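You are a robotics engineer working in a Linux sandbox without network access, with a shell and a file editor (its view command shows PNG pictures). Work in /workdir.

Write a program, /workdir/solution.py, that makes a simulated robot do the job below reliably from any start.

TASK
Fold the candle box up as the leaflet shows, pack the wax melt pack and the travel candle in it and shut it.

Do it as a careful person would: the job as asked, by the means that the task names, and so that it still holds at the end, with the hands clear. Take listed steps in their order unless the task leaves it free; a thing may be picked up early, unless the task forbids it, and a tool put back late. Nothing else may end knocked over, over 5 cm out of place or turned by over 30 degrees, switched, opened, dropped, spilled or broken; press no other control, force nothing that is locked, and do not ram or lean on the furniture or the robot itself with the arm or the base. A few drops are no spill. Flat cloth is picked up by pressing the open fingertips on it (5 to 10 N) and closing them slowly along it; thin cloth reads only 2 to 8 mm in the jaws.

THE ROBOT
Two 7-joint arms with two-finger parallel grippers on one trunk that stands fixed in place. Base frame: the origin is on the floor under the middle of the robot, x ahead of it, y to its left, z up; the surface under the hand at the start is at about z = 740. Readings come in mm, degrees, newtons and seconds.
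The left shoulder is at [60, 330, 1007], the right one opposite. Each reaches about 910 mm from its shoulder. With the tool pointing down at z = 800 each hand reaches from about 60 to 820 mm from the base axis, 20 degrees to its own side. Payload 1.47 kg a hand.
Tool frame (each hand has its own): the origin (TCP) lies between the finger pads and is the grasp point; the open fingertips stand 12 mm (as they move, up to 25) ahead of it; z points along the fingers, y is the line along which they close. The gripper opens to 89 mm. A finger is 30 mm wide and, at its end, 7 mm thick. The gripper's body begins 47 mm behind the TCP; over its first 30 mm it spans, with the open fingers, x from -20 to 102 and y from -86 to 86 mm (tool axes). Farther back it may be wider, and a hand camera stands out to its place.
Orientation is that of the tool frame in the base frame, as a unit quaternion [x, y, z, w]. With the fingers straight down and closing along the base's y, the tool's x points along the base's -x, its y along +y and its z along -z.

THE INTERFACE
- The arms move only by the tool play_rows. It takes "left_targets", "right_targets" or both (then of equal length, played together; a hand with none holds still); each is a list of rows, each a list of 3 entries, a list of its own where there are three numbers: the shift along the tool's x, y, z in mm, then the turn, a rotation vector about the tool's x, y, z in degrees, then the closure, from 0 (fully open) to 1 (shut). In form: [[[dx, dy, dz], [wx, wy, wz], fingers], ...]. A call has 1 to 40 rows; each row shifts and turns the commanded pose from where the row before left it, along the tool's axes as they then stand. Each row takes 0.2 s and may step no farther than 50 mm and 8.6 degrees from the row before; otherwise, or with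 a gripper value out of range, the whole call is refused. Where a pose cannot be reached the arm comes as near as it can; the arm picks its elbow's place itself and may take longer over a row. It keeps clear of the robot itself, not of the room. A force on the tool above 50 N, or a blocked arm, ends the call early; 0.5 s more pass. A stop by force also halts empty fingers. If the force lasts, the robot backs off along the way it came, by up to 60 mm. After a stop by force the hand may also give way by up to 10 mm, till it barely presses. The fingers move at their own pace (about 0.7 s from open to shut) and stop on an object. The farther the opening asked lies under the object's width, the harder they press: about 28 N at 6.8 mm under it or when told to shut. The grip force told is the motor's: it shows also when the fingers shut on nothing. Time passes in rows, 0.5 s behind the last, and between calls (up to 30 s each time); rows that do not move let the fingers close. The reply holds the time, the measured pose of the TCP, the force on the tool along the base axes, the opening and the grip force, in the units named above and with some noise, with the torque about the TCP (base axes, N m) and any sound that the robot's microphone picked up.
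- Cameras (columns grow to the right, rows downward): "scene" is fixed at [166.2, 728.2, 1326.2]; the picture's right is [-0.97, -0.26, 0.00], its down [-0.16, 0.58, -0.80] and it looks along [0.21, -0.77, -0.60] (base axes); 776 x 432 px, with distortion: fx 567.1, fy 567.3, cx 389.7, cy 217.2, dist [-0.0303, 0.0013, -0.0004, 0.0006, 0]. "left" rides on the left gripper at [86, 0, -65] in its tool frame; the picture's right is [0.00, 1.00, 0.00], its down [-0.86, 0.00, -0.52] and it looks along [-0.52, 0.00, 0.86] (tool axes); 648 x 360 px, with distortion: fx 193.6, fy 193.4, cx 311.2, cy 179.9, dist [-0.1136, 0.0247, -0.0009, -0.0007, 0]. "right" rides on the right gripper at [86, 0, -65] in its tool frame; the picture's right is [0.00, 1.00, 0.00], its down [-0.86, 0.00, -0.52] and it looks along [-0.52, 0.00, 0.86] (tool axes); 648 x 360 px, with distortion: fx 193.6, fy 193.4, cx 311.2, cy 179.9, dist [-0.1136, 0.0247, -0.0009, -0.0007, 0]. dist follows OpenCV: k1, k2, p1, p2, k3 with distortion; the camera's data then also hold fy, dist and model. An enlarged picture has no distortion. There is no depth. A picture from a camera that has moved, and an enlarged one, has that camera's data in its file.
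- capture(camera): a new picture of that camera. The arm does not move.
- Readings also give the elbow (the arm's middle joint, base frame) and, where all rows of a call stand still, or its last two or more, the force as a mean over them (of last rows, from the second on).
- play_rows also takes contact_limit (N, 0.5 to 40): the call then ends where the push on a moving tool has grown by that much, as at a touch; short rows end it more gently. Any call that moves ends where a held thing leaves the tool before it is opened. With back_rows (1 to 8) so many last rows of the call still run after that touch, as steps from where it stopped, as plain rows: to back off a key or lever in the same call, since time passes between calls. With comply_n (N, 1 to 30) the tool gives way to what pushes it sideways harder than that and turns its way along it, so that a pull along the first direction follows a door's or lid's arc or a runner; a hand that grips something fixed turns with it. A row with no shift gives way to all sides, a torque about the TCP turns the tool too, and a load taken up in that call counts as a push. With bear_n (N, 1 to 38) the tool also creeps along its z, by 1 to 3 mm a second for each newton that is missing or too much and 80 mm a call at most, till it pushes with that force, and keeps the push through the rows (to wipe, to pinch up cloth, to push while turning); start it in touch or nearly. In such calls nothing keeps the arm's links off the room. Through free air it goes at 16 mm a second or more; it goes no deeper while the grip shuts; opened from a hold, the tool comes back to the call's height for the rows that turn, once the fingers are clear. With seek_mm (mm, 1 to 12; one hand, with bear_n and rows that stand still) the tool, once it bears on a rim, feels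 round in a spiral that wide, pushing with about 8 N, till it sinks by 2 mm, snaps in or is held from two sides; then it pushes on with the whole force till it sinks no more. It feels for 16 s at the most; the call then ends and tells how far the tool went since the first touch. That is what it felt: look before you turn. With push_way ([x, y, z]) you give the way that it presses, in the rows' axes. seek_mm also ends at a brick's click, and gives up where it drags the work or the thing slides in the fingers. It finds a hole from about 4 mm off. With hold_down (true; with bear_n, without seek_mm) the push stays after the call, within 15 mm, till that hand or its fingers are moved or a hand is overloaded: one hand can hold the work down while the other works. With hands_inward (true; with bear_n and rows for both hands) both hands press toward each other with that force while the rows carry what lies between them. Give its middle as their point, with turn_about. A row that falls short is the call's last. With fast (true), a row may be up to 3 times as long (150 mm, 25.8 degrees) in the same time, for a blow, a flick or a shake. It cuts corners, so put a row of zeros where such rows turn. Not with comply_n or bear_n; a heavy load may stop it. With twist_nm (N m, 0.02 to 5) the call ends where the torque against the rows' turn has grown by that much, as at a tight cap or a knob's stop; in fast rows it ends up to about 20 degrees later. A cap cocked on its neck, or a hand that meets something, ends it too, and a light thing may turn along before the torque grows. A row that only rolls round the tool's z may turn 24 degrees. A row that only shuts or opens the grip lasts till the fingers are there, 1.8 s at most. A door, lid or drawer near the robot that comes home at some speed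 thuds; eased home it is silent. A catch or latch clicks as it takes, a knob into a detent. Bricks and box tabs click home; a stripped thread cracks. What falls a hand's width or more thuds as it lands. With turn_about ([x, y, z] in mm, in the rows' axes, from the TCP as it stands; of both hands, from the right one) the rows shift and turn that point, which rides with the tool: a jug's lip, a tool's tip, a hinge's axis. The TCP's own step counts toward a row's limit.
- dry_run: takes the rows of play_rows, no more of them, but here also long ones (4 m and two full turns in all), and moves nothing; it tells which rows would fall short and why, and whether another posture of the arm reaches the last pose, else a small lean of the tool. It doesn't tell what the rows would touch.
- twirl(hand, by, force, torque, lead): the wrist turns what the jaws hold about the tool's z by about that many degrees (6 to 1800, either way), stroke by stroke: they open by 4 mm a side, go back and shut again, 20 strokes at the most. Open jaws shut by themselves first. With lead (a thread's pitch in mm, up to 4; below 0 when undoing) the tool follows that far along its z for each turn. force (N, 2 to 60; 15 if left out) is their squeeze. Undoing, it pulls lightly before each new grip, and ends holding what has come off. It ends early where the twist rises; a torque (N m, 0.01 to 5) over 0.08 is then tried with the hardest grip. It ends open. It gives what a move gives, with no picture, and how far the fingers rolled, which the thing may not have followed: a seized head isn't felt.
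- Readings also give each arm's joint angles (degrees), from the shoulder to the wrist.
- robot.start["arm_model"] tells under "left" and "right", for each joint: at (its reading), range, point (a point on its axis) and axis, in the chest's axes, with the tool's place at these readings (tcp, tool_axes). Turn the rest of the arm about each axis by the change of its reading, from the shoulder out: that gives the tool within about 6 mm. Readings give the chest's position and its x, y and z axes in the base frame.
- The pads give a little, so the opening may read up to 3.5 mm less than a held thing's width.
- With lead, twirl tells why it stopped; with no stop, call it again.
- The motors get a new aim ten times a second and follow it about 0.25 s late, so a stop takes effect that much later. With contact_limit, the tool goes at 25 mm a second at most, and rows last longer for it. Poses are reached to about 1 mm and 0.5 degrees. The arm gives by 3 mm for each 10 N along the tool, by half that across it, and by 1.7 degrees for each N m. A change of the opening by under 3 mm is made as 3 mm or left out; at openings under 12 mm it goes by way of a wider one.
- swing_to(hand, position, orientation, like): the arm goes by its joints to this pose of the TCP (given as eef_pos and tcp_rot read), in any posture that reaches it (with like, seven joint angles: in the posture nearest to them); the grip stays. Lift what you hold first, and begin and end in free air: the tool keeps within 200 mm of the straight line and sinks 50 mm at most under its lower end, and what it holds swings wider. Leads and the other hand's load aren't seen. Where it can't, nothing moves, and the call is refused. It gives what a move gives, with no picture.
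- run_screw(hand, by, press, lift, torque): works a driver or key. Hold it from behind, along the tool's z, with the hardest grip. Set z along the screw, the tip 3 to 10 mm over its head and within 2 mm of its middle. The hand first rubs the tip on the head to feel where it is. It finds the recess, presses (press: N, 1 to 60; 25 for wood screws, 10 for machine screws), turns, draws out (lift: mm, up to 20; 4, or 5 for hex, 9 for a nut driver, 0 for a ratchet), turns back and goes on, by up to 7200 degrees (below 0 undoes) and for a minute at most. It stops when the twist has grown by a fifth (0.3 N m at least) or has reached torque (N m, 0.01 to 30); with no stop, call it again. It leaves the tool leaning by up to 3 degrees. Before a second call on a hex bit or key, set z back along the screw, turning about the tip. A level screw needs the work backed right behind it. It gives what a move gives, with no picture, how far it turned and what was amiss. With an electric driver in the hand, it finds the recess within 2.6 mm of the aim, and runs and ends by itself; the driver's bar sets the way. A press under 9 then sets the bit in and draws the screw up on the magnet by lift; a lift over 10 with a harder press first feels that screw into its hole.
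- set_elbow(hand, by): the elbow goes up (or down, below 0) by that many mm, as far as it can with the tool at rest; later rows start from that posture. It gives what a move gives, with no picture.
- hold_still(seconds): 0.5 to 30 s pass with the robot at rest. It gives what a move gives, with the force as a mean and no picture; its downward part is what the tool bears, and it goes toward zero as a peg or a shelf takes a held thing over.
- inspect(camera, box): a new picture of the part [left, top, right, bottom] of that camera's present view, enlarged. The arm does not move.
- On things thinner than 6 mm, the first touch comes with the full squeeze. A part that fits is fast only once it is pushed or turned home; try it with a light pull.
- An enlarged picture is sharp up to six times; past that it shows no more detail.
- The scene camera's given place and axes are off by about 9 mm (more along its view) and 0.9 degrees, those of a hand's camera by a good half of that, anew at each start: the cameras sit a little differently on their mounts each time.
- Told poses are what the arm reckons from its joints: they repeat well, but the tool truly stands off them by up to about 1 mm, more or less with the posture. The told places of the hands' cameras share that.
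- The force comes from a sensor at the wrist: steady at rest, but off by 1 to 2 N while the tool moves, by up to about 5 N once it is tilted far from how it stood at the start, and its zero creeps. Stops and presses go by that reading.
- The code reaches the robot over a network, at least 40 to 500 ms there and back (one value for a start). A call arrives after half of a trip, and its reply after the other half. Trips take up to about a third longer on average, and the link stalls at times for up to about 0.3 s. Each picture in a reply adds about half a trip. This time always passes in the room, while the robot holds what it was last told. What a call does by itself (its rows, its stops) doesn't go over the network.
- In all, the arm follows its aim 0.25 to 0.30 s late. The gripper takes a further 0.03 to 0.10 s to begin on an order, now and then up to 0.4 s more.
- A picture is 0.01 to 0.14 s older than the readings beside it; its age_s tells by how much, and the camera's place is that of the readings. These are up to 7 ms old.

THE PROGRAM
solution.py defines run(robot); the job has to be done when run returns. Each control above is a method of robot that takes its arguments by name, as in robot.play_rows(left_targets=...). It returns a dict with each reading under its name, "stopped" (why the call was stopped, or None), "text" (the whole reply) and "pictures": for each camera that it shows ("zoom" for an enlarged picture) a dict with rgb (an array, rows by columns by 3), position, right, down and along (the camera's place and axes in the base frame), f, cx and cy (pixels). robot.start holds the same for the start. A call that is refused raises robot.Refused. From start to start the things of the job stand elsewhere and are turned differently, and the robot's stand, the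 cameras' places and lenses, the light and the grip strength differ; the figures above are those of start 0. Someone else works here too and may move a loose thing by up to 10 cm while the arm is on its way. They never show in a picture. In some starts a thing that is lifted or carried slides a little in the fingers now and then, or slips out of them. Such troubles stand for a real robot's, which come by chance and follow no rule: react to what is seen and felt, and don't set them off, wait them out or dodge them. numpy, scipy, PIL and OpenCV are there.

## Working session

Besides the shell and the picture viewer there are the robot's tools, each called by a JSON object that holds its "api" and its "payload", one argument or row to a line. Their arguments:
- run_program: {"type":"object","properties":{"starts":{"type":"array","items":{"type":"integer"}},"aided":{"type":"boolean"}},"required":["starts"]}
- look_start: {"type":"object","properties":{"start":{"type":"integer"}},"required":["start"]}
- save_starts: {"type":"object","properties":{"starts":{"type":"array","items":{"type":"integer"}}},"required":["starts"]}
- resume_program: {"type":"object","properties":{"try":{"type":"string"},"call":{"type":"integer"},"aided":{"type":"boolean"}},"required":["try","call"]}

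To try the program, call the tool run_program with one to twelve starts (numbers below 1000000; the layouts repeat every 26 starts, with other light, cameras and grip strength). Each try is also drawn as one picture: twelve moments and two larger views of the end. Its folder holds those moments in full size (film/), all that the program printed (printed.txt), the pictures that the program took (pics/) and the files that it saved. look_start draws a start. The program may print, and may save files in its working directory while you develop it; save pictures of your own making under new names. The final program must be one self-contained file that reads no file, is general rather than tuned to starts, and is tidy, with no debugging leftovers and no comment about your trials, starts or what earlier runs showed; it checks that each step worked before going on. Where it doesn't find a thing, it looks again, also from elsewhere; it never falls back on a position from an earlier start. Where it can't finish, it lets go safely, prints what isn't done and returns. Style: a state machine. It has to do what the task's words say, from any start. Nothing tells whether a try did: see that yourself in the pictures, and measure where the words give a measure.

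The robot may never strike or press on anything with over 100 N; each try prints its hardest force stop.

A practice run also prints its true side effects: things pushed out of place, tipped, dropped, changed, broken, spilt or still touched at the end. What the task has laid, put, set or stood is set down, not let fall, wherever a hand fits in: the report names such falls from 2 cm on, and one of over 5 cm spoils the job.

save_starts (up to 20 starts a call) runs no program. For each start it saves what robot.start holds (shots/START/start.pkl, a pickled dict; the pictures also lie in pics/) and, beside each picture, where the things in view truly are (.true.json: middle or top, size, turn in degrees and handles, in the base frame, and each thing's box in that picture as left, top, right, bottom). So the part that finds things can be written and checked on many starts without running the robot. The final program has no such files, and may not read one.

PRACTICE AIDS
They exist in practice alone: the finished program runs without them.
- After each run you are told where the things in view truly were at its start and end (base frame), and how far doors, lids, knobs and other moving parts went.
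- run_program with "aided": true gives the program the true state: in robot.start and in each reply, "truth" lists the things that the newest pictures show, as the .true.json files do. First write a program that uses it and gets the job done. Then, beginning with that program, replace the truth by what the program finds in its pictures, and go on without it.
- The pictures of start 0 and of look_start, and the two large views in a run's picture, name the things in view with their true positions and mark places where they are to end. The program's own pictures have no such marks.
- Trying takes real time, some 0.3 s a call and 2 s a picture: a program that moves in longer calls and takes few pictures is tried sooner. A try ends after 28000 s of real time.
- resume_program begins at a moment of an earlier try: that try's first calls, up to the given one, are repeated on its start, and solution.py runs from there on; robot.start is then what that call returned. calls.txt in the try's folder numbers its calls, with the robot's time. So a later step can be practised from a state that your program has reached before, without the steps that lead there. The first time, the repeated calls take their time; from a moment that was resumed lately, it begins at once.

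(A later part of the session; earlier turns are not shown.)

```bash
cd /workdir; sed -n 1,470p src/p3_job.py
```

```text
# ---------------------------------------------------------------------------- the workbench

class Bench(Body):
    """The hands at the box: keeps track of it and turns box-frame places into waypoints."""

    def __init__(self, robot):
        super().__init__(robot)
        self.cameras = {}
        self.box = dict.fromkeys([*HINGES, "rise", "pitch"], 0.0)
        self.front, self.rear = self.hands
        self.places, self.packed, self.lid_pressed = {}, [], False
        self.edge = self.cloths = self.region = self.snag = None

    def to_base(self, point):
        return vec(self.box["x"], self.box["y"], TABLE) + box_axes(self.box) @ point

    def to_box(self, point):
        return box_axes(self.box).T @ (point - self.to_base((0, 0, 0)))

    def along(self, *direction):
        return box_axes(self.box) @ direction

    def way(self, point, axes, width, offset=None):
        """The waypoint that has a point of the tool (else its tip's middle) at a point of the box."""
        offset = (0, 0, tip_depth(width)) if offset is None else offset
        return Way(self.to_base(point - axes @ offset),
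                   box_axes(self.box) @ axes * (1, self.box["mirror"], 1), closure(width))

    def pad_way(self, point, axes, width, side, x=0.0):
        """Likewise for the tip of the pad that lies toward one side."""
        return self.way(point, axes, width, (x, np.sign(axes[:, 1] @ side) * width / 2, tip_depth(width)))

    def pivoted(self, way, point, axis, angle):
        """A waypoint turned about a line of the box frame."""
        axes, centre = box_axes(self.box), self.to_base(point)
        spin = axes @ turn(axis, angle) @ axes.T
        return Way(centre + spin @ (way.position - centre), spin @ way.axes, way.closure)

    def tip(self, hand, x=0.0):
        return self.to_box(hand.position + hand.axes @ (x, 0, tip_depth(hand.width)))

    def push(self, hand):
        """The force that the hand exerts, in the box frame."""
        return -box_axes(self.box).T @ hand.force

    def view(self, hand, picture):
        if hand not in self.cameras:
            self.cameras[hand] = Camera(picture)
        return View(self.cameras[hand], picture, self.left.solids() + self.right.solids())

    def look(self, *hands):
        return [self.view(hand, self.call("capture", camera=hand.name)["pictures"][hand.name])
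                for hand in hands or self.hands]

    def step_back(self):
        """Lifts the hands that are in free air, for another view."""
        for hand in self.hands:
            if hand.position[2] > TABLE + 85:
                with suppress(Failed):
                    self.move(hand, hand.shifted(50 * UP))

    def locate(self, *forms, **loose):
        """Measures the box's place and the hinges named, which may be off by the degrees given.

        Of the forms given, it takes the one that matches best.
        """
        guesses = [{**self.box, **form} for form in forms] or [self.box]
        folded = [key for key in HINGES if any(guess[key] > 3 for guess in guesses)]
        spread = {"x": 12, "y": 12, "yaw": 6, "pitch": 0.3, "rise": 0.5, **dict.fromkeys(folded, 2.5), **loose}
        steps = {"x": 32, "y": 32, "yaw": 12, **{key: off for key, off in loose.items() if off > 5}}

        def best_fit(**place):
            fits = [(fit_box(views, start, spread), guess) for guess in ({**each, **place} for each in guesses)
                    for start in (guess, match_box(views, guess, steps))]
            return max(fits, key=lambda pair: np.divide(*pair[0].agreement.sum(axis=0) + (0, 30)))
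        for _ in range(3):
            views = self.look()
            fit, guess = best_fit()
            if loose and np.hypot(fit.box["x"] - guess["x"], fit.box["y"] - guess["y"]) > 10:
                fit, guess = best_fit(**{key: fit.box[key] for key in ("x", "y", "yaw")})
            matched, telling = fit.agreement.sum(axis=0)
            if matched > 0.6 * telling and max(fit.doubt[key] for key in ("x", "y", "yaw")) < 1:
                self.box = {**guess, **{key: fit.box[key] for key in ("x", "y", "yaw", *loose)}}
                return
            self.step_back()
        raise Failed("the box was not to be made out")

    def end_of(self, hand):
        """The sign of Y on the side from which a hand comes."""
        return -1 if hand is self.front else 1

    def side_hands(self, place):
        """The hands for the near and the far side of a box at this place, so that the arms do not cross."""
        beyond = place["y"] - 200 * box_axes({**self.box, **place})[1, 0]
        return self.hands[::-1] if beyond > 0 else self.hands

    def unpacked(self):
        return [item for item in (WAX, CANDLE) if item.name not in self.packed]

    def item_corners(self):
        """The corners of the items that were seen on the table."""
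        return [corner for item in self.unpacked() if item.name in self.places
                for corner in placed(item.shape, self.places[item.name])]

    def clear_stretch(self):
        """A y at which a finger has room beside the far edge."""
        things = [self.to_box(corner)[:2] for corner in self.item_corners()]

        def room(y):
            return min([40] + [np.linalg.norm(thing - (-122, y)) for thing in things]) - abs(y - 5) / 20
        return max(range(-40, 46, 5), key=room)

    def work_place(self, best, nearest_edge, half_width):
        """Where to work on the box: between the cloths, at the best x that edge and items allow."""
        mirror = self.box["mirror"]
        nearest_item = min((x for x, _, _ in self.item_corners()), default=np.inf)
        least, most = np.add(self.cloths, (325, -225) if mirror > 0 else (222, -302))
        return {"x": max(self.edge + nearest_edge, min(best, nearest_item - half_width - 10)),
                "y": min(max(0, least), most), "yaw": 90.0 + 90 * mirror}

    def hold(self, hand, point, axes, force, height=2 * HALF):
        """Keeps a point pressed down with the shut fingers, and looks whether it is the right one."""
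        self.move(hand, *(self.way((*point, height + z), axes, 0) for z in (55, 20, 9, 4)))
        self.bear(hand, force, -UP, stay=True)
        self.require(self.push(hand)[2] < -force / 2, "the holding hand found nothing to press on")
        self.locate()
        self.require(np.linalg.norm(self.tip(hand)[:2] - point) < 12, "the box has moved")

    def stand_on(self, hand, force, sideways):
        """Keeps a hand pressed down, its arm eased till it pushes sideways only as much as given."""
        self.bear(hand, force, -UP, stay=True)
        for _ in range(4):
            excess = self.push(hand)[:2] - sideways
            if np.linalg.norm(excess) < 1.5:
                break
            self.bear(hand, force, -UP, 1.0, stay=True, shift=self.along(*-excess / 1.2, 0))

    def pinch(self, hand, way, thickness=2 * HALF):
        """Shuts the fingers and makes sure of what is between them."""
        self.move(hand, way._replace(closure=1.0))
        self.check_pinch(hand, thickness)

    def check_pinch(self, hand, thickness=2 * HALF):
        self.require(thickness - 1.5 < hand.width < thickness + 2,
                     f"the {hand.name} hand's fingers are {hand.width:.1f} mm apart, not {thickness:.1f}")

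    def feel(self, hand, way_at, depth, direction, force, stiffness):
        """Goes deeper or back along a line till the hand pushes with about this force."""
        idle = self.push(hand) @ direction
        for _ in range(6):
            self.move(hand, *[way_at(depth)] * 2, step=4)
            missing = force - (self.push(hand) @ direction - idle)
            if abs(missing) < 1.2:
                return depth
            depth += np.clip(missing / stiffness, -4, 4)
        raise Failed("the finger did not find its touch")

    def let_go(self):
        """Sets down what is held, opens the fingers and takes both hands away, upward."""
        for hand in self.hands:
            hand.aim_where_it_is()
            try:
                if hand.width > 40 and closure(hand.width) < hand.aim.closure - 0.02:
                    self.move(hand, hand.shifted(-70 * UP), contact_limit=3, step=4)
                if hand.position[2] < TABLE + 200:
                    width = min(hand.width + 12, OPEN) if hand.width > 1 else 0
                    self.move(hand, *[hand.shifted(width=width)] * 3)
                    self.move(hand, hand.shifted(-45 * hand.axes[:, 2]), step=12)
                self.rise(180, hand)
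            except Failed as trouble:
                print(f"The {hand.name} hand could not draw back fully: {trouble}.")


def lid_frame(back, lid=0.0):
    """The lid's hinge, the direction along the lid and its inner face's normal."""
    angle = back + lid
    return (vec(0, FLOOR_Y + WALL * cosd(back), HALF + WALL * sind(back)),
            vec(0, cosd(angle), sind(angle)), vec(0, -sind(angle), cosd(angle)))


def lid_point(back, lid, x, along, inward):
    hinge, direction, normal = lid_frame(back, lid)
    return hinge + x * X + along * direction + inward * normal


# ---------------------------------------------------------------------------- the job

class Job(Bench):
    """The states: each is a method that returns the name of the next one."""

    TRIES = 4
    AFTER_TROUBLE = {"free_blank": "check_snag", "fold_front_wall": "check_front_wall", "tuck_wings": "check_lid",
                     "raise_lid": "check_lid", "tuck_flap": "check_lid", "press_lid": "check_lid"}

    def run(self, state="survey"):
        tries = Counter()
        while state != "done":
            tries[state] += 1
            if tries[state] > self.TRIES * (3 if state.startswith(("check", "make")) else 1):
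                print(f"Not done: {state.replace('_', ' ')} and the steps after it.")
                return
            try:
                if state != "survey":
                    Rehearsal(self).plan(state)
                state = getattr(self, state)()
            except Failed as trouble:
                print(f"{state}: {trouble}.")
                self.let_go()
                state = self.AFTER_TROUBLE.get(state, state)
        print("The box is folded, packed and shut.")

    # -- finding things

    def survey(self):
        """Finds the blank and the items, and from the blank's views how the cameras sit."""
        pictures = self.readings.get("pictures") or {}
        at_start = all(hand.name in pictures for hand in self.hands)
        sights = [[self.view(hand, pictures[hand.name]) for hand in self.hands] if at_start else self.look()]
        for swivel in (175, 270, 175, 90, 175, 270):
            match, x, y, _ = find_blank(sights[-1])
            self.spread_hands(*((x, y) if match > 0.4 else (440, 60)), swivel)
            sights = sights[-2:] + [self.look()]
            if len(sights) == 3 and swivel == 270 and self.calibrate(sum(sights, [])):
                break
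        else:
            raise Failed("the blank was not found")
        views = sum(sights, [])
        mirror = self.box["mirror"] = 1 if cosd(self.box["yaw"]) < 0 else -1
        self.front, self.rear = self.hands[::mirror]
        self.edge, right, left = work_area(views, self.box)
        self.cloths, self.snag = (right, left), find_snag(views, self.box)
        self.right.chain.side_room = 506 - (left + right) / 2
        x, y = PLAN[..., 0], PLAN[..., 1]
        self.region = (x > self.edge) & (x < self.edge + 400) & (y > right - 80) & (y < left + 100)
        for item in (WAX, CANDLE):
            place = find_item(item, views, self.region)
            if place:
                self.places[item.name] = place
        return "crease_near_side"

    def spread_hands(self, x, y, swivel):
        """Poses both hands over a spot, their cameras turned so far from the robot by way of inboard."""
        ahead, apart, height = {90: (0, 190, 260), 175: (45, 165, 220), 270: (0, 120, 160)}[swivel]
        self.approach({hand: Way(vec(max(x, 420) + ahead, min(y, 90) + side * apart, TABLE + height),
                                 tool(180 + side * swivel), 0.0)
                       for hand, side in zip(self.hands, (1, -1))})

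    def calibrate(self, views):
        """Fits the blank and both cameras' mounts to views of it; tells whether they all agree."""
        cameras = list(self.cameras.values())
        for camera in cameras:
            camera.error[:] = 0
        match, x, y, yaw = find_blank(views)
        guess = {**self.box, "x": x, "y": y, "yaw": yaw, "mirror": 1}
        fit = fit_box(views, guess, {"x": 20, "y": 20, "yaw": 6}, cameras, (14, 12, 9, 6, 4, 3, 3))
        self.box = fit.box
        return match > 0.3 and len(fit.agreement) > 4 and all(a > 0.6 * b for a, b in fit.agreement)

    # -- leaflet, step 2: the sides

    def crease_near_side(self):
        """Holds the near side flat and lifts the rest, so that the side then stands off the table."""
        holder, hand = self.side_hands(self.box)
        y, camera = self.clear_stretch(), 90 * self.end_of(hand)
        holding, axes = tool(camera, 12, -camera / 2), tool(camera, 4, 180)
        self.approach({holder: self.way((88, y, 110), holding, 0), hand: self.way((-85, y, 110), axes, 70)})
        self.locate(near=8)
        self.hold(holder, (88, y), holding, 25)
        self.box.update(rise=max(self.box["near"], 0), near=0.0)
        for _ in range(3):
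            self.lift_far_edge(hand, axes, y)
            self.box["rise"] = 12.0
            self.locate(rise=8)
            if self.box["rise"] > 7:
                self.rise(100, holder)
                self.box.update(near=self.box["rise"], rise=0.0)
                return "fold_near_side"
        self.box.update(near=self.box["rise"], rise=0.0)
        raise Failed("the blank's far edge slid off the finger")

    def lift_far_edge(self, hand, axes, y):
        """Presses a pad against the far edge and takes it along, upward, by friction."""
        length = 2 * FLOOR_X + SIDE

        def at(radius, height, angle=0.0):
            point = (FLOOR_X - radius * cosd(angle), y, height + radius * sind(angle))
            return self.pad_way(point, axes, 70, -X)
        low = max(self.box["rise"] - 1.0, 0) if self.box["rise"] > 2 else 0
        self.move(hand, *(at(length + 8, z, low) for z in (45, 15, 6, 6)))
        height = 0 if low else -self.feel(hand, lambda depth: at(length + 8, -depth), -1, -UP, 2.5, 3.3)
        radius = length - self.feel(hand, lambda depth: at(length - depth, height, low), 4, X, 7.5, 1.3)
        self.move(hand, *(at(radius, height, angle) for angle in np.linspace(low, 36, 12)))
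        self.wait(1.5)
        self.move(hand, *(at(radius, height, angle) for angle in (32, 28, 24, 20)),
                  at(length + 18, height, 20), self.way((-90, y, 135), axes, 70))

    def fold_near_side(self):
        hand, holder = self.side_hands(self.box)
        self.fold_side("near", 1, hand, holder, 30 * self.end_of(hand))
        return "crease_far_side" if self.snag is None else "free_blank"

    def near_wall(self, end, height, width):
        """A hand astride the near wall, its camera toward one end."""
        lean = 90 - self.box["near"] - 2
        point = vec(FLOOR_X, -10 * end, HALF) + height * vec(sind(lean), 0, cosd(lean))
        return self.way(point, tool(90 * end, lean, 0), width)

    def free_blank(self):
        """Pinches the cloth in which the blank's end is caught, and draws the blank out of it."""
        left, right = self.hands
        end = self.end_of(left)
        wall, caught = partial(self.near_wall, -end), self.to_box(self.snag)

        def over_cloth(height, width):
            return self.way(caught + height * UP, tool(90 * end, 12, 90 * end), width)

        def slide_blank(way, **options):
            before = right.position
            reply = self.move(right, way, **options)
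            self.box["x"], self.box["y"] = (self.to_base((0, 0, 0)) + right.position - before)[:2]
            return reply["stopped"]
        self.approach({left: over_cloth(120, 60), right: wall(100, 30)})
        self.locate()
        caught = self.to_box(self.snag)
        self.move(left, over_cloth(45, 60))
        self.move(left, over_cloth(5, 60), contact_limit=6, step=4)
        height = self.tip(left)[2]
        self.move(left, *(over_cloth(height - sink, width) for sink, width in enumerate(np.linspace(48, 0, 4))))
        self.move(left, over_cloth(height + 10, 0), step=2)
        self.require(left.width > 1, "the cloth is not in the fingers")
        self.locate()
        self.move(right, *(wall(z, 30) for z in (100, 70, 45, 30, 14)))
        self.pinch(right, right.aim)
        grip, line = right.aim, self.along(*unit(caught - (FLOOR_X, 0, 0)))
        held = slide_blank(right.shifted(self.snag - 115 * line - self.to_base(caught)), contact_limit=11, step=5)
        self.check_pinch(right)
        if held:
            slide_blank(grip, step=10)
        self.play({left: [left.shifted(width=50)] * 2, right: [right.shifted(width=30)] * 2})
        self.rise(130, left, right)
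        self.require(not held, "the cloth did not come off the blank")
        return "crease_far_side"

    def check_snag(self):
        """Looks anew where a cloth lies on the blank."""
        views = []
        for swivel in (175, 270):
            self.spread_hands(self.box["x"], self.box["y"], swivel)
            views += self.look()
        self.locate(near=8)
        self.snag = find_snag(views, self.box) if views else None
        return "crease_far_side" if self.snag is None else "free_blank"

    def crease_far_side(self):
        """Slides the blank by its near wall into free room, then lifts it off the held far side."""
        goal = self.work_place(400, 90, 112)
        hand, holder = self.side_hands(goal)
        end = self.end_of(holder)
        holding, spot, wall = tool(90 * end, 30, 180), (-86, 25 * end), partial(self.near_wall, end)
        self.approach({hand: wall(100, 30), holder: self.way((-70, 110 * end, 130), tool(90 * end, 10, 180), 0)})
        self.locate()
        self.move(hand, *(wall(height, 30) for height in (70, 45, 30, 17)))
        self.pinch(hand, hand.aim)
        self.box.update(goal)
        self.play({hand: divide(hand.aim, wall(17, 0), 16),
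                   holder: divide(holder.aim, self.way((-85, 60 * end, 110), tool(90 * end, 25, 180), 0), 16)})
        self.check_pinch(hand)
        self.locate()
        self.hold(holder, spot, holding, 22)
        grip = hand.aim

        def lifted(*angles):
            return [self.pivoted(grip, (-FLOOR_X, 0, HALF), -Y, angle) for angle in angles]
        self.move(hand, *lifted(*range(4, 39, 2)))
        self.wait(2)
        self.check_pinch(hand)
        self.move(hand, *lifted(*range(34, 13, -4)))
        self.move(holder, self.way((-85, 40 * end, 100), holding, 0))
        self.rise(100, holder)
        self.move(hand, *lifted(10, 6, 3, 0), *[grip._replace(closure=closure(30))] * 2, wall(100, 30))
        self.box["far"] = 15.0
        return "fold_far_side"

    def fold_far_side(self):
        holder, hand = self.side_hands(self.work_place(400, 90, 112))
        self.fold_side("far", -1, hand, holder, self.clear_stretch())
        return "fold_front_ears"

    def fold_side(self, name, side, hand, holder, y):
        """Runs a slanted pad under the side's edge and folds it well past upright, as it springs back."""
        outward, slant, width, bite = side * X, 30, 22, 11
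        end = self.end_of(hand)
        camera = -90 * side * end
        axes, holding = tool(camera, slant, 90 - 90 * side), tool(camera, 15, 90 + 90 * side)
        ramp = -axes[:, 2]
        lowest = 1 + PAD_THICKNESS * sind(slant)

        def beside(height):
            return self.pad_way((side * (FLOOR_X + SIDE + 7), y, height), axes, width, outward)

        def under(angle):
            across = cosd(angle) * outward + sind(angle) * UP
            edge = (vec(side * FLOOR_X, y, HALF) + SIDE * across
                    + HALF * (sind(angle) * outward - cosd(angle) * UP))
            if angle < 90 - slant:
                return self.pad_way(edge - ramp * min(bite, (edge[2] - lowest) / cosd(slant)), axes, width, outward)
            return self.pad_way(edge - bite * across, axes, width, outward)
        spot = (-side * 32, y - end * 10)
        self.approach({hand: beside(100), holder: self.way((*spot, 100), holding, 0)})
        self.locate(**{name: 8})
        self.hold(holder, spot, holding, 30)
        self.move(hand, beside(55), beside(20), beside(10), beside(lowest))
        self.move(hand, *map(under, np.linspace(12, 133, 28)), step=5)
        self.wait(9)
        self.move(hand, *map(under, np.linspace(133, 62, 10)))
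        self.move(hand, hand.shifted(self.along(*25 * ramp)))
        self.rise(110, hand, holder)
        self.box[name] = 77.0
        self.locate(**{name: 12})
        self.require(self.box[name] > 65, f"the {name} side stands at only {self.box[name]:.0f} degrees")

    # -- leaflet, step 3: the ears

    def fold_front_ears(self):
        self.fold_ears("front", -1, self.front, self.rear)
        return "fold_back_ears"

    def fold_back_ears(self):
        self.fold_ears("back", 1, self.rear, self.front)
        return "fold_front_wall"

    def fold_ears(self, name, end, hand, holder):
        """Pinches each ear from above and turns it about its hinge."""
        holding, spot = tool(-90 * end, 10, -90 * end), (0, -end * 128)

        def ear(side, angle, width, height=20, out=0):
            across = cosd(angle) * end * Y - sind(angle) * side * X
            point = vec(side * (FLOOR_X + out), end * EAR_Y, height) + 32 * across
            return self.way(point, frame(-UP, side * across), width)
        self.approach({holder: self.way((*spot, 110), holding, 0), hand: ear(1, 0, 30, 110)})
        self.locate()
        self.hold(holder, spot, holding, 18)
        for wall, side in (("near", 1), ("far", -1)):
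            if self.box[f"{wall} {name} ear"] > 45:
                continue
            self.move(hand, *(ear(side, 0, 30, height, 6) for height in (90, 55, 40, 28, 20)))
            self.pinch(hand, ear(side, 0, 0))
            self.move(hand, *(ear(side, angle, 0) for angle in np.linspace(0, 142, 20)[1:]))
            self.wait(5)
            self.check_pinch(hand)
            self.box[f"{wall} {name} ear"] = 83.0
            self.move(hand, *(ear(side, angle, 0) for angle in np.linspace(142, 80, 9)[1:]),
                      *[ear(side, 80, 24)] * 3, ear(side, 80, 24, 90))
        self.rise(110, holder)

    # -- leaflet, steps 4 and 5: the front wall, rolled in over the ears

    def fold_front_wall(self):
        """Raises the front flap with a finger, rolls it over the ears and presses its tabs home."""
        front, rear = self.front, self.rear
        gripping, x = tool(90, 18, 90), -33

        def wall(lift, width, out=0):
            return self.way((FLOOR_X + out, 12, 9.6 + lift), gripping, width)

        def finger(x, y, z, lean, side, back=0.0):
            return self.way((x, y, z), tool(180, lean, -90), 0, (0, side, tip_depth(0) - back))
```

```bash
cd /workdir; sed -n 471,916p src/p3_job.py
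```

```text
        def heading(angle):
            return vec(-cosd(angle), sind(angle))

        def raising(angle, shift):
            point = (vec(shift - FLOOR_Y, HALF) + 87.3 * heading(angle) + HALF * heading(angle - 90)
                     - 15 * heading(max(angle, 60)))
            return finger(np.interp(angle, (45, 85), (20, x)), *point, np.interp(angle, (60, 90), (30, 15)), 13, 8.5)

        def rolling(angle, radius, *tool_point):
            point = (vec(-63, 40.3) + WALL_TOP * heading(min(angle, 140)) + radius * heading(angle)
                     + HALF * heading(angle - 90))
            return finger(x, *point, *tool_point)
        self.approach({front: finger(20, -170, 90, 30, 6.5), rear: wall(100, 30, 5)})
        self.locate()
        self.move(rear, wall(100, 30, 5), wall(45, 30, 5), wall(28, 30, 5), wall(14, 30, 4), wall(0, 30, 4))
        self.pinch(rear, wall(0, 0))
        self.box["near"] = 88.0
        self.locate()
        grip = rear.aim

        def lifted(height):
            return grip._replace(position=grip.position + height * UP)
        if self.box["front"] < 30:
            self.move(rear, lifted(58), step=15)
            self.check_pinch(rear)
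            self.move(front, finger(20, -170, 30, 30, 6.5))
            self.move(front, raising(22, -28), raising(22, -7), step=8)
            self.play({rear: [lifted(height) for height in (40, 20, 0)],
                       front: [raising(22, shift) for shift in (-6, -3, 1)]}, step=8)
        self.move(rear, lifted(-7))
        if self.box["inner"] < 40:
            self.move(front, *(raising(angle, 1) for angle in np.linspace(22, 90, 18)))
            self.move(front, *(rolling(angle, 27, np.interp(angle, (110, 170), (15, 0)), 6.5)
                               for angle in range(110, 181, 10)), step=3)
        else:
            self.move(front, finger(x, -66, 90, 0, -6.5), finger(x, -66, 60, 0, -6.5))
            self.move(front, finger(x, -66, 38, 0, -6.5), finger(x, -38, 38, 0, -6.5), step=2.5)
        self.move(front, rolling(184, 22, 0, -6.5),
                  *(rolling(angle, radius, 0, -6.5) for angle, radius in ((195, 24), (210, 27), (225, 31), (233, 35))),
                  step=2.5)
        self.move(front, *(rolling(angle, radius, 0, -13, 8.5)
                           for angle, radius in ((245, 25), (258, 25), (270, 25), (282, 26))), step=2)
        self.move(front, *[finger(x, -50, 4.5, 0, 0)] * 3, step=3)
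        self.bear(front, 13, self.along(0, -1, 0))
        self.stand_on(front, 32, (0, -4))
        self.move(rear, *[rear.shifted(width=26)] * 3, rear.shifted(75 * UP, 26))
        self.box.update(WALL_LOCKED, top=60, inner=118)
        self.box["x"], self.box["y"] = self.to_base((0, self.tip(front)[1] + 44, 0))[:2]
        pressing = tool(130, 30, 40)
        self.approach({rear: self.way((65, -30, 110), pressing, 0)})
        self.locate()
        self.move(rear, *(self.way((50, FRONT_MIDDLE - 3, z), pressing, 0) for z in (85, 65, 52)))
        for force in (20, 32, 38):
            heard = self.bear(rear, force, -UP)["text"]
            if "click" in heard or self.tip(rear)[2] < 38:
                break
        self.move(rear, rear.shifted(50 * UP), step=12)
        self.move(front, front.shifted(self.along(0, 12, 18)), step=4)
        self.rise(130, front, rear)
        return "check_front_wall"

    def check_front_wall(self):
        """Looks whether the front wall stays up by itself."""
        self.approach({self.rear: self.way((0, 130, 170), tool(90), OPEN),
                       self.front: self.way((20, -100, 130), tool(180), OPEN)})
        self.locate(WALL_LOCKED, WALL_CURLED, WALL_RAISED, WALL_FLAT, front=5)
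        return "crease_lid" if self.box["front"] > 80 else "fold_front_wall"

    # -- leaflet, steps 6 and 7: the back wall, the wings and the flap

    def crease_lid(self):
        """Tips the box forward by its front wall, so that the other hand can pinch the lid's parts."""
        front, rear = self.front, self.rear
        foot, rest = (0, -65, 0), 50

        def tipped(way, tilt):
            return self.pivoted(way, foot, X, tilt)

        def wall(width, tilt=0, lift=0):
            return tipped(self.way((20, FRONT_MIDDLE, 16 + lift), tool(180), width), tilt)

        def wing(side, width, tilt, back, fold=0, away=0, lead=0):
            hinge, along, normal = lid_frame(back)
            across = cosd(fold) * side * X + sind(fold) * normal
            slant = 10 if side < 0 else 2
            shaft = cosd(slant) * along + sind(slant) * across
            point = hinge + side * LID_X * X + 80 * along + 22 * across + away * shaft + lead * (normal + along / 3)
            return tipped(self.way(point, frame(-shaft, -side * across), width), tilt)

        def flap(width, tilt, back, fold=0, away=0):
            hinge, along, normal = lid_frame(back)
            shaft = cosd(fold) * along + sind(fold) * normal
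            return tipped(self.way(hinge + LID * along + (8 + away) * shaft, frame(-shaft, -X), width), tilt)

        def together(*stations):
            moments = np.vstack([np.linspace(a, b, 7)[1:] for a, b in zip(stations, stations[1:])])
            self.play({front: [wall(0, tilt) for tilt in moments[:, 0]],
                       rear: [wing(-1, 0, tilt, back, fold, 0, lead) for tilt, back, fold, lead in moments]})

        def take(way_at):
            """Pinches a panel, coming from beyond its edge; way_at takes the opening and the distance."""
            self.move(rear, way_at(60, 10), step=20)
            self.move(rear, *[way_at(0, 0)] * 3)
            self.check_pinch(rear)
        self.approach({rear: self.way((0, 260, 240), tool(90), 60)})
        self.approach({front: wall(34, 0, 110)})
        self.locate(**{key: 12 for key in ("back", "near wing", "far wing", "flap") if self.box[key] > 3})
        self.move(front, *(wall(34, 0, lift) for lift in (60, 36, 24, 12, 0)))
        self.pinch(front, front.aim, 9.4)
        self.box.update(self.work_place(440, 130, 95))
        back, fold = self.box["back"], self.box["far wing"]
        tilt = 45 - back / 2
        self.move(front, *divide(front.aim, wall(0), 6), *(wall(0, angle) for angle in np.linspace(0, tilt, 10)))
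        self.check_pinch(front, 9.4)
        self.approach({rear: wing(-1, 60, tilt, back, fold, 90)})
        take(lambda width, away: wing(-1, width, tilt, back, fold, away))
        self.box["back"] = 46.0
        together((tilt, back, fold, 0), (25, max(back, 20), fold, 5), (5, 55, fold, 7), (5, 92, fold, 7))
        self.wait(5)
        together((5, 92, fold, 7), (20, rest, fold, 0))
        for side, name in ((-1, "far wing"), (1, "near wing")):
            fold = self.box[name]
            if side > 0:
                self.approach({rear: wing(side, 60, 20, rest, fold, 90)})
                take(lambda width, away: wing(1, width, 20, rest, fold, away))
            self.box[name] = 51.0
            self.move(rear, *(wing(side, 0, 20, rest, angle) for angle in np.linspace(fold, 96, 15)[1:]))
            self.check_pinch(rear)
            self.move(rear, *(wing(side, 0, 20, rest, angle) for angle in np.linspace(96, 51, 8)[1:]),
                      *[wing(side, 30, 20, rest, 51)] * 3, wing(side, 30, 20, rest, 51, 90))
        fold = self.box["flap"]
        self.move(rear, flap(60, 20, rest, fold, 55))
        take(lambda width, away: flap(width, 20, rest, fold, away))
        tilts = np.linspace(20, 0, 6)[1:]
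        self.play({front: [wall(0, tilt) for tilt in tilts],
                   rear: [flap(0, tilt, rest, max(fold, 20 - tilt)) for tilt in tilts]})
        self.move(front, *[wall(34)] * 3, wall(34, 0, 60), self.way((20, -220, 150), tool(180), 34))
        self.box["flap"] = 54.0
        self.move(rear, *(flap(0, 0, *pair) for pair in np.linspace((rest, max(fold, 20)), (22, 100), 14)))
        self.wait(2)
        self.check_pinch(rear)
        self.move(rear, *(flap(0, 0, *pair) for pair in np.linspace((22, 100), (rest, 54), 9)),
                  *[flap(40, 0, rest, 54)] * 3, flap(40, 0, rest, 54, 70))
        self.rise(260, rear)
        self.locate(back=10, lid=8)
        self.require(self.box["back"] > 30, "the back wall's fold did not take")
        return "make_room" if self.in_the_way() else self.packing_step()

    # -- packing

    def packing_step(self):
        return ("pack_wax", "pack_candle", "tuck_wings")[len(self.packed)]

    def grasp_of(self, item):
        """Where in the box frame an item was last seen, and where the camera of the hand that takes it points."""
        place = self.places[item.name]
        across = self.box["mirror"] * (place["yaw"] - self.box["yaw"]) + 90
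        camera = item.camera + (across - item.camera + 90) % 180 - 90 if item is WAX else item.camera
        return self.to_box(vec(place["x"], place["y"], TABLE))[:2], camera

    def free_place(self):
        """The nearest place at which the box leaves room to take the next item, or else to shut it."""
        if not self.unpacked():
            return self.work_place(min(480, self.edge + 255), 130, 0)
        item, (right, left) = self.unpacked()[0], self.cloths
        if item.name not in self.places or np.abs(self.grasp_of(item)[0]).max() < FLOOR_X + 20:
            return self.box
        spot, camera = self.grasp_of(item)
        gripper = np.array([gripper_balls(*self.way((*spot, z), tool(camera), 80)[:2]) for z in (8, 35, 60)])
        card = np.vstack([point for solid in box_solids(self.box) for point in np.linspace(solid[1:], solid[:-1], 4)])
        shifts = [vec(x, y, 0) for x, y in product((0, -20, -40), range(-80, 81, 20)) if x == y == 0 or (
            self.box["x"] + x > self.edge + 90 and right + 180 < self.box["y"] + y < left - 150)]
        x, y, _ = min(shifts, key=lambda shift: np.linalg.norm(shift) / 100 + crowding(
            gripper, np.c_[card + shift, np.full(len(card), 5)]))
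        return {"x": self.box["x"] + x, "y": self.box["y"] + y}

    def in_the_way(self):
        place = self.free_place()
        return np.hypot(place["x"] - self.box["x"], place["y"] - self.box["y"]) > 19

    def aside(self, hand):
        """Where a hand waits, out of the other's way and with the box in view."""
        return self.way((0, -220, 180) if hand is self.front else (0, 260, 220), tool(180), OPEN)

    def make_room(self):
        """Slides the box by its front wall."""
        front = self.front

        def wall(width, height):
            return self.way((34, FRONT_MIDDLE, height), tool(180), width)
        self.approach({self.rear: self.aside(self.rear)})
        self.approach({front: wall(28, 125)})
        self.locate()
        self.move(front, *(wall(28, height) for height in (76, 52, 40, 28, 20)))
        self.pinch(front, front.aim, 9.4)
        self.box.update(self.free_place())
        self.move(front, wall(0, 20), step=10)
        self.move(front, *[wall(28, 20)] * 3, wall(28, 110))
        return self.packing_step()

    def pack_wax(self):
        return self.pack(WAX)

    def pack_candle(self):
        return self.pack(CANDLE)

    def seek(self, item, *hands):
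        """Looks for an item near where it was; if need be all over, from higher up and with both cameras."""
        last = self.places.get(item.name)
        near = last is None or np.hypot(PLAN[..., 0] - last["x"], PLAN[..., 1] - last["y"]) < 140
        for region in (self.region & near, self.region, self.region):
            place = find_item(item, self.look(*hands), region)
            if place:
                self.places[item.name] = place
                return
            self.step_back()
            hands = self.hands
        raise Failed(f"the {item.name} was not found")

    def pack(self, item):
        """Carries an item, low over the table and round the raised lid, to its slot."""
        firm, slack, low, carry = item.width - 4, item.width + 6, 8, 56

        def at(spot, height, camera, width):
            return self.way((*spot, height), tool(camera), width, (0, 0, tip_depth(item.width)))

        def check_hold(trouble):
            self.require(abs(hand.width - item.width) < 2.5, f"the {item.name} {trouble}")
        if item.name not in self.places:
            self.seek(item)
        spot, camera = self.grasp_of(item)
        hand = self.rear if spot[1] > 0 else self.front
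        self.approach({self.other(hand): self.aside(self.other(hand))})
        self.approach({hand: at(spot, 185, camera, 80)})
        self.locate()
        for height in (90, 45, 42):
            self.seek(item, hand)
            if self.in_the_way():
                self.rise(185, hand)
                return "make_room"
            before, (spot, camera) = spot, self.grasp_of(item)
            self.require(height == 90 or np.linalg.norm(spot - before) < 15, f"the {item.name} has moved")
            outside = np.abs(spot).max() > FLOOR_X
            wide = 80 if outside else item.width + 12
            self.move(hand, at(spot, height, camera, wide))
        self.move(hand, at(spot, low, camera, wide), contact_limit=8, step=5)
        self.require(self.tip(hand)[2] < 20, f"a finger landed on the {item.name}")
        self.move(hand, *[at(spot, low, camera, firm)] * 4)
        self.move(hand, at(spot, carry, camera, firm), step=13)
        check_hold("is not in the fingers")
        start = hand.aim
        self.locate()
        route = [at(item.slot, carry, item.camera, firm)]
        if spot[1] > 50:
            route[:0] = [at((min(spot[0], -165), spot[1]), carry, camera, firm),
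                         *(at(point, carry, item.camera, firm) for point in ((-155, 50), (-110, item.slot[1])))]
        self.move(hand, *route)
        check_hold("slipped out")
        self.move(hand, at(item.slot, low - 2, item.camera, firm), contact_limit=3, step=4)
        if self.tip(hand)[2] > 22:
            self.move(hand, *route[::-1], start)
            self.require(False, f"the {item.name} did not reach the box's floor")
        self.move(hand, *[hand.shifted(width=slack)] * 3)
        self.move(hand, at(item.slot, 70, item.camera, slack), step=20)
        self.move(hand, at(item.slot, 120, item.camera, OPEN))
        self.check_packed(item, hand)
        self.rise(200, hand)
        self.packed.append(item.name)
        return "make_room" if self.in_the_way() else self.packing_step()

    def check_packed(self, item, hand):
        place = find_item(item, self.look(hand), self.region, TABLE + 2 * HALF)
        self.require(place, f"the {item.name} is not to be seen in the box")
        self.places[item.name] = place
        reach = np.abs([self.to_box(corner) for corner in placed(item.shape, place)]).max(axis=0)
        self.require(reach[0] < FLOOR_X + 4 and reach[1] < FLOOR_Y + 4, f"the {item.name} is not in the box")

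    # -- leaflet, step 8: shutting

    def on_lid(self, back, lid, squeeze, lean, gap=-1.0):
        """The rear hand with one finger on the lid's back and the other beside the far wing."""
        point = lid_point(back, lid, 15 + squeeze, 86, -HALF - gap)
        return self.pad_way(point, turn(X, -lean) @ tool(90, 15, 180), 80, X, -PAD_HALF_WIDTH)

    def tuck_wings(self):
        """Swings the lid over and holds both wings in while they enter between the sides."""
        front, rear = self.front, self.rear
        holding = turn(X, 35) @ tool(180)

        def at_wing(opening, x, inward=18, along=76):
            return self.way(lid_point(90, 90 - opening, x, along, inward), turn(X, 15) @ tool(180, 25, 0), 0,
                            (PAD_HALF_WIDTH, 0, tip_depth(0)))

        def behind(y, z):
            way = self.on_lid(self.box["back"], self.box["lid"], -19, 50, 25)
            return way._replace(position=way.position + self.along(0, y, z))
        self.approach({rear: self.way((0, 270, 230), tool(90), 80)})
        self.approach({front: self.way((45, -58, 130), holding, 0), rear: behind(70, 90)})
        self.locate(back=8, lid=8)
        self.hold(front, (45, -57), holding, 10, 46)
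        back, lid = self.box["back"], self.box["lid"]
        self.move(rear, behind(70, 20), behind(0, 0))
        self.move(rear, self.on_lid(back, lid, -19, 50, 0), step=8)
        self.move(rear, *(self.on_lid(angle, lid, -19, lean, 0) for angle, lean in np.linspace((back, 50), (92, 44), 14)),
                  *(self.on_lid(92, angle, -19, 44, 0) for angle in np.linspace(lid, 38, 7)), self.on_lid(92, 38, -19, 44))
        self.move(front, self.way((60, -80, 65), holding, 0), self.way((125, -80, 80), holding, 0))
        self.rise(90, front)
        self.move(front, at_wing(52, 105), at_wing(52, 94), at_wing(52, 83))
        self.play({rear: [self.on_lid(92, 38, squeeze, 44) for squeeze in (-12, -6, 0, 0)],
                   front: [at_wing(52, 62.5 - squeeze) for squeeze in (-12, -6, 0, 0)]}, step=3)
        openings = np.linspace(46, 26, 9)
        self.play({rear: [self.on_lid(91, 89 - opening, 0, min(44, opening + 2)) for opening in openings],
                   front: [at_wing(opening, 62.5) for opening in openings]}, step=4)
        self.play({rear: [self.on_lid(91, 63, -15, 28)], front: [at_wing(26, 80)]}, step=4)
        self.move(front, at_wing(26, 110), at_wing(26, 110, -70, 130))
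        self.move(rear, self.on_lid(91, 63, -18, 28), *[self.on_lid(91, 69, -18, 22)] * 3, step=4)
        self.wait(6)
        self.move(rear, rear.shifted(self.along(-6, 4, 12)), step=3)
        self.move(rear, rear.shifted(self.along(-10, 30, 50)))
        return "check_lid"

    def check_lid(self):
        """Looks along the front wall and from behind how far the box is shut, and names the step that is due."""
        self.approach({self.front: self.way((35, -58, 130), tool(180), OPEN),
                       self.rear: self.way((-70, 130, 190), tool(135), OPEN)})
        self.locate(SPRUNG_OPEN, WINGS_IN, FLAP_OUTSIDE, FLAP_IN, back=8, lid=8, flap=5)
        swing = self.box["back"] + self.box["lid"]
        if self.box["near wing"] < 80:
            return "tuck_wings"
        if swing < 163:
            return "tuck_flap"
        if self.flap_hangs_out():
            return "raise_lid"
        return "done" if self.lid_pressed and 173 < swing < 203 else "press_lid"

    def flap_hangs_out(self):
        """Looks from above whether there is card just before the front wall."""
        view, = self.look(self.front)
        strip = np.array([[self.to_base((x, -71, 40)) for x in range(-35, 36, 5)]])
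        return view.sample(view.card, strip).mean() > 0.5

    def at_back(self, y, z=36):
        """The rear hand with a fingertip's edge behind the box."""
        return self.way((0, y, z), tool(90, 30, 90), 0, FINGER_EDGE)

    def raise_lid(self):
        """Lifts the lid by its flap, so that the flap can swing over the front wall."""
        front, rear = self.front, self.rear

        def under_flap(y, z):
            return self.way((0, y, z), tool(180, 40, -90), 0, (0, PAD_THICKNESS, tip_depth(0)))
        self.approach({front: under_flap(-110, 120), rear: self.at_back(120, 130)})
        self.locate()
        self.play({rear: [self.at_back(110, 110), self.at_back(85)],
                   front: [under_flap(-105, 90), under_flap(-95, 24)]})
        self.play({rear: [self.at_back(65)], front: [under_flap(-68, 24)]}, step=5)
        self.move(front, under_flap(-68, 49), step=3)
        self.play({rear: [self.at_back(85)], front: [under_flap(-95, 49)]}, step=8)
        self.rise(130, front, rear)
        return "check_lid"

    def tuck_flap(self):
        """Folds the flap in with a fingertip on its face, which then takes it down behind the front wall."""
        front, rear = self.front, self.rear
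        _, ahead, level = lid_point(self.box["back"], self.box["lid"], 0, LID, 0)

        def at_flap(y, z):
            return self.way((0, y, z), tool(-90, 5, 90), 0, FINGER_EDGE)
        self.approach({front: at_flap(-100, 150), rear: self.at_back(120, 130)})
        self.locate()
        self.play({rear: [self.at_back(110, 110), self.at_back(85)],
                   front: [at_flap(-100, 130), at_flap(-88, level - 9)]})
        self.move(rear, self.at_back(61), step=4)
        self.move(front, at_flap(ahead - 22, level - 9), step=5)
        self.play({front: [at_flap(ahead + y, level - z) for y, z in ((-14, 12), (-8, 14), (-2, 15), (-2, 15))],
                   rear: [self.at_back(y) for y in (59, 55, 50, 50)]}, step=2)
        self.bear(rear, 11, self.along(0, -1, 0), 1.6, stay=True)
        self.move(front, at_flap(ahead - 2, 60), step=1.5)
        self.require(self.push(front)[2] > -12, "the flap has landed on the front wall")
        self.move(front, *[at_flap(ahead - 2, 42)] * 2, step=1.5)
        flap, back = (self.tip(hand, FINGER_EDGE[0])[1] for hand in (front, rear))
        self.play({front: [at_flap(flap - 4, 44), at_flap(flap - 14, 48)],
                   rear: [self.at_back(back + 12), self.at_back(back + 25)]}, step=4)
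        self.rise(130, front, rear)
        self.box["x"], self.box["y"] = self.to_base((0, back - 65, 0))[:2]
        return "check_lid"

    def press_lid(self):
        """Presses the front wall's top flat, then the lid till it lies level with the walls."""
        def at(y, height):
            return self.way((0, y, height), tool(-90), 0)
        self.approach({self.front: at(-33, 100)})
        self.locate()
        self.move(self.front, at(-70, 65), at(-70, 50))
        self.bear(self.front, 30, -UP, stay=True)
        self.wait(6)
        self.rise(90, self.front)
        self.move(self.front, at(-33, 90), at(-33, 65))
        self.move(self.front, at(-33, 39.5), step=3)
        self.wait(8)
        self.move(self.front, at(-33, 50), step=3)
        self.rise(140, self.front)
        self.lid_pressed = True
        return "check_lid"


class Rehearsal(Job):
    """Goes through a state without the robot, to learn the waypoints that follow each approach."""

    def __init__(self, job):
        vars(self).update(copy.deepcopy(vars(job), {id(job.robot): None, id(job.cameras): None}))
        self.job = job

    def plan(self, state):
        self.script = self.job.script = []
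        getattr(self, state)()

    def play(self, paths, approaching=(), **options):
        for ways in zip(*paths.values()):
            for hand, way in zip(paths, ways):
                hand.aim = way
                self.readings[hand.name + "_eef_pos"] = way.position
                self.readings[hand.name + "_tcp_rot"] = Rotation.from_matrix(way.axes).as_quat()
            self.script.append(Moment({hand.name: hand.aim for hand in self.hands}, approaching))
        return {"text": "", "stopped": "contact_limit" in options}

    def approach(self, hovers):
        self.play({hand: [hover] for hand, hover in hovers.items()}, [hand.name for hand in hovers])

    def feel(self, hand, way_at, depth, *_):
        return depth

    def seek(self, item, *hands):
        self.places.setdefault(item.name, {"x": self.edge + 320, "y": self.box["y"], "z": TABLE, "yaw": 0.0})

    def tip(self, hand, x=0.0):
        return self.to_box(hand.aim.position + hand.aim.axes @ (x, 0, tip_depth(0)))

    def skip(self, *_, **__):
        return []

    wait = require = look = locate = check_packed = flap_hangs_out = skip


def run(robot):
    Job(robot).run()
```

```bash
cd /workdir; cat src/fake.py; cat dev/allfake.sh; cat dev/rep.py; cat src/build.sh; cat dev/ed.py
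```

```text
"kinematic-only robot: checks reach, strain and code paths for the layouts"
import sys,pickle,json,glob,os
os.makedirs('/tmp/fake',exist_ok=True); os.chdir('/tmp/fake')
exec(open('/workdir/src/p1_base.py').read()+open('/workdir/src/p2_vision.py').read()+open('/workdir/src/p3_job.py').read())
import traceback
OFF=len((open('/workdir/src/p1_base.py').read()+open('/workdir/src/p2_vision.py').read()).split('\n'))-1
np.set_printoptions(precision=0,suppress=True,linewidth=200)
tp=pickle.load(open('/workdir/dev/trueposes.pkl','rb'))
EDGE=[200,250,250,300,300,250,300,200,300,250,250,250,200,200,300,300,350,350,250,200,300,300,300,250,350,250]
class Fake:
    class Refused(Exception): pass
    def __init__(s,n):
        s.start=pickle.load(open(f'/workdir/shots/{n%26}/start.pkl','rb')); s.ch={h:Chain(s.start,h) for h in('left','right')}
        s.q={h:np.array(s.start[h+'_joint angles']) for h in s.ch}; s.w={h:88.8 for h in s.ch}; s.t=0; s.cmd={h:s.ch[h].forward(s.q[h])[:2] for h in s.ch}; s.rec=[]; s.bad=[]
    def reply(s,text=''):
        r=dict(stopped=None,text=text+'click',t=s.t)
        for h in s.ch:
            p,R,_,_=s.ch[h].forward(s.q[h]); r[h+'_eef_pos']=p; r[h+'_tcp_rot']=Rotation.from_matrix(R).as_quat(); r[h+'_joint angles']=s.q[h]; r[h+'_grip_width']=s.w[h]; r[h+'_contact_force']=[0,0,0]
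        return r
    def where(s):
        st=traceback.extract_stack(); f=[f for f in st if f.name in ST][-1]; g=[f for f in st if f.name in ST or f.name in ('fold_side','fold_ears','pack','lift_far_edge')][-1]; return f.name,g.lineno-OFF
    def play_rows(s,**k):
        w=s.where(); n=max(len(k.get(h+'_targets',[])) for h in s.ch); assert n<=40
        for i in range(n):
            for h in s.ch:
                if h+'_targets' not in k: continue
                d,r,g=k[h+'_targets'][i]
                assert np.linalg.norm(d)<=50 and (np.linalg.norm(r)<=8.6 or np.linalg.norm(r[:2])<.02 and np.linalg.norm(d)<.02),(d,r)
                p,R=s.cmd[h]; s.cmd[h]=(p+R@d,R@Rotation.from_rotvec(r,degrees=True).as_matrix()); s.w[h]=88.8*(1-g)
                q=s.ch[h].solve(Way(*s.cmd[h],0),s.q[h])
                if q is None: s.bad.append((*w,h))
                else: s.q[h]=q
            s.rec.append((*w,s.q['left'].copy(),s.q['right'].copy(),s.w['left'],s.w['right']))
        s.t+=.2*n+.8; return s.reply()
    def hold_still(s,seconds): s.t+=seconds+.3; return s.reply()
    def swing_to(s,hand,position,orientation,like):
        w=s.where(); q0=s.q[hand]
        for t in np.linspace(0,1,12)[1:]:
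            s.q[hand]=q0+t*(np.array(like)-q0); s.rec.append((w[0],-w[1],s.q['left'].copy(),s.q['right'].copy(),s.w['left'],s.w['right']))
        s.q[hand]=np.array(like); s.cmd[hand]=(np.array(position),Rotation.from_quat(orientation).as_matrix()); s.t+=7; s.sw.append([f for f in traceback.extract_stack() if f.name in ST][-1].name+hand[0].upper()); return s.reply()
ST=[k for k,f in vars(Job).items() if callable(f) and f.__code__.co_argcount==1 and k not in('packing_step','free_place','in_the_way')]
import time
class J(Job):
    TRIES=2
    def __getattribute__(s,k): return (lambda:'done') if k==os.environ.get('STOP') else object.__getattribute__(s,k)
    def locate(s,*f,**k):
        if s.noise: s.box.update({key:s.box[key]+s.rng.normal(0,sd) for key,sd in(('x',1.5),('y',2),('yaw',.6))})
        if f:
            s.nc=getattr(s,'nc',0)+1; s.box.update([WALL_LOCKED,FLAP_OUTSIDE,WINGS_IN,{**FLAP_IN,'lid':85},{**FLAP_IN,'lid':92}][s.nc-1])
        return []
    def check_packed(s,*a): pass
    def flap_hangs_out(s): return s.nc==2
    def look_for_snag(s): s.snag=None
    def look(s,*h): return []
    def require(s,*a): pass
    def push(s,h): return vec(0,0,-50)
    def feel(s,hand,way_at,depth,*a): s.move(hand,way_at(depth)); return depth
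    def seek(s,*a): pass
    def survey(s):
        c,yaw=tp[s.n]; s.box.update(x=c[0],y=c[1],yaw=yaw); m=s.box['mirror']=1 if cosd(yaw)<0 else -1
        for sw in(175,270): s.spread_hands(c[0],c[1],sw)
        s.front,s.rear=s.hands[::m]; T={}
        for f in glob.glob(f'/workdir/shots/{s.n}/pics/*.true.json'):
            j=json.load(open(f))
            for t in (j if isinstance(j,list) else j.get('things',j.get('truth',[]))): T[t['name']]=t
        ry={0:86,17:86,22:86,11:36,20:36,9:T['wax melt pack']['centre'][1]+160}.get(s.n) or T['yellow t-shirt']['centre'][1]-350; mid=ry-24
        s.right.chain.side_room=s.robot.ch['right'].side_room=509-mid; s.edge=EDGE[s.n]; s.middle=mid; s.cloths=(mid-278,mid+272)
        if s.noise: s.cloths=(mid+s.rng.uniform(-306,-256),mid+s.rng.uniform(262,284)); s.right.chain.side_room=506-sum(s.cloths)/2; s.edge+=s.rng.uniform(-3,5)
        for it in(WAX,CANDLE): t=T[it.name]; s.places[it.name]=dict(x=t['centre'][0],y=t['centre'][1],z=740,yaw=t['yaw'])
        SN={2:(-35,211),25:(-69,211),4:(37,229),15:(55,-145),5:(-45,-145),3:(0,-140)}
        if s.n in SN: s.snag=s.to_base((*SN[s.n],0))
        elif s.n in(1,12,23): s.snag=vec(s.edge+136,mid+286,740)
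        f=os.environ.get('FROM')
        if f:
            s.box.update(s.work_place(400,90,112),near=77,far=77); s.robot.rec.clear()
            if f.startswith(('pack','tuck')): s.box.update(s.work_place(440,130,95),back=46,flap=54,**WALL_LOCKED,**{'near wing':48,'far wing':48}); s.nc=1
            if f.startswith('tuck'): s.packed=[WAX.name,CANDLE.name]; s.box.update(s.free_place())
            if f=='crease_lid': s.nc=1
        return f or 'crease_near_side'
    def make_room(s):
        b=dict(s.box); r=Job.make_room(s)
        if s.unpacked(): print('room',s.n,len(s.packed),round(s.box['x']-b['x']),round(s.box['y']-b['y']))
        return r
    def take_course(s,hand,way,courses):
        if os.environ.get('V'): print(s.robot.where() if 0 else [f.lineno-OFF for f in traceback.extract_stack() if f.name in ST or f.name in('fold_side','fold_ears','pack')][-1],hand.name,way.position,*['\n    %.0f %s'%(c.cost,c.swing and c.swing.posture) for c in courses[:int(os.environ['V'])]])
        Job.take_course(s,hand,way,courses)
def find_item(*a,**k): return None
Hand.width=property(lambda s: float(s.read('grip_width'))+(4 if 45<s.read('grip_width')<51 else 0))
for n in map(int,sys.argv[1:]):
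    r=Fake(n); r.sw=[]; j=J(r); j.n=n%26; j.rng=np.random.default_rng(n); j.noise=n>=26; j.run()
    pickle.dump(dict(rec=r.rec,bad=r.bad,sw=r.sw,t=r.t,middle=j.middle,mirror=j.box['mirror']),open(f'/tmp/fake/rec{n}.pkl','wb'))
# allfake.sh [first] : 26 fake runs from that number on
cd /workdir; export OMP_NUM_THREADS=1; F=${1:-0}; [ -z "$KEEP" ] && rm -f /tmp/fake/rec*.pkl
python src/fake.py $(seq $F $((F+12))) > /tmp/f1.txt 2>&1 & python src/fake.py $(seq $((F+13)) $((F+25))) > /tmp/f2.txt 2>&1; wait; cat /tmp/f1.txt /tmp/f2.txt | grep -v "folded, packed\|^room" | head -20; python dev/rep.py | cut -c1-170
"report on fake records: worst cases per state"
import sys,pickle,glob; sys.path.insert(0,'/workdir/dev')
exec(open('/workdir/src/p1_base.py').read())
src=open('/workdir/dev/armfit.py').read(); exec(src[src.index('def parts'):src.index('def gap')])
from multiprocessing import Pool
np.set_printoptions(precision=0,suppress=True,linewidth=200)
def gap(a,b,skip=None):
    G=np.linalg.norm(a[:,None,:3]-b[None,:,:3],axis=2)-a[:,None,3]-b[None,:,3]+1000*((a[:,None,4]==8)&(b[None,:,4]==8))
    i,j=np.unravel_index(G.argmin(),G.shape); return G[i,j],N[int(a[i,4])][:4],N[int(b[j,4])][:4]
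def one(f):
    d=pickle.load(open(f,'rb')); n=int(f.split('rec')[1][:-4]); st=pickle.load(open(f'/workdir/shots/{n%26}/start.pkl','rb')); ch=[Chain(st,h) for h in('left','right')]; out={}
    def put(*k,v,x): out[k]=min(out.get(k,(1e9,)),(round(float(v)),n,x))
    last=[None,None]; S=[None,None]
    for i,(state,line,ql,qr,wl,wr) in enumerate(d['rec']):
        if i%2 and i+1<len(d['rec']) and d['rec'][i+1][1]==line: continue
        for k,(q,w) in enumerate(((ql,wl),(qr,wr))):
            if last[k] is not None and np.array_equal(last[k],q): continue
            last[k]=q; F=ch[k].forward(q); S[k]=parts(F,1-2*k); m=np.minimum(q-ch[k].low,ch[k].high-q); t='LR'[k]
            if line>0:
                put(state,'lim',v=m.min(),x=f'{t}{m.argmin()+1}:{line}'); put(state,'j4',v=180-q[3],x=f'{t}:{line}')
                own=np.vstack([S[k][S[k][:,4]<=1],[(*(F[2][1]-z*UP),60,0) for z in(0,80,160,240)]]); g=gap(own,S[k][S[k][:,4]>=5]); put(state,'self',v=g[0],x=f'{t}{g[2]}:{line}')
            put(state,'mast',v=(np.linalg.norm(S[k][:,:2]-MAST,axis=1)-S[k][:,3]).min()-25,x=f'{t}:{line}')
            if k: pp,RR,P,A=F; put(state,'wall',v=551-d['middle']-(max(-P[3,1]+85*abs(A[3,1]),-P[5,1]+15,-(pp-280*RR[:,2])[1])+55),x=f':{line}')
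        g=gap(*S); put(state,'gap' if line>0 else 'swinggap',v=g[0],x=f'{g[1]}-{g[2]}:{line}')
    return out,d,n
if __name__=='__main__':
    R=Pool(2).map(one,sorted(glob.glob('/tmp/fake/rec*.pkl'))); T={}
    for out,d,n in R:
        for k,v in out.items(): T.setdefault(k,[]).append(v)
    LIM=dict(mast=18,lim=12,j4=10,wall=20,gap=22,swinggap=0,self=30)
    for k,v in T.items():
        v=sorted(v); b=[x for x in v if x[0]<LIM[k[1]]]
        if b: print(k[0],k[1],len(b),' '.join('%d#%d(%s)'%x for x in b[:5]))
    for o,d,n in R:
        if d['bad']: print('UNREACHABLE',n,sorted(set(d['bad'])))
    print(len(R),'t',np.mean([d['t'] for o,d,n in R]),'swings',np.mean([len(d['sw']) for o,d,n in R]))
#!/bin/sh
# build.sh final | build.sh "truth=True, stop='x'"
cd /workdir/src
cat p1_base.py p2_vision.py p3_job.py > ../solution.py
if [ "$1" != final ]; then cat dev_tail.py >> ../solution.py; echo "CONFIG = dict($1)" >> ../solution.py; fi
python -m py_compile ../solution.py
def sub(s,a,b,n=1):
    assert s.count(a)>=1,a
    assert n!=1 or s.count(a)==1,('many',a)
    return s.replace(a,b)
def cut(s,a,b,new):
    i=s.index(a); j=s.index(b,i); return s[:i]+new+s[j:]
```

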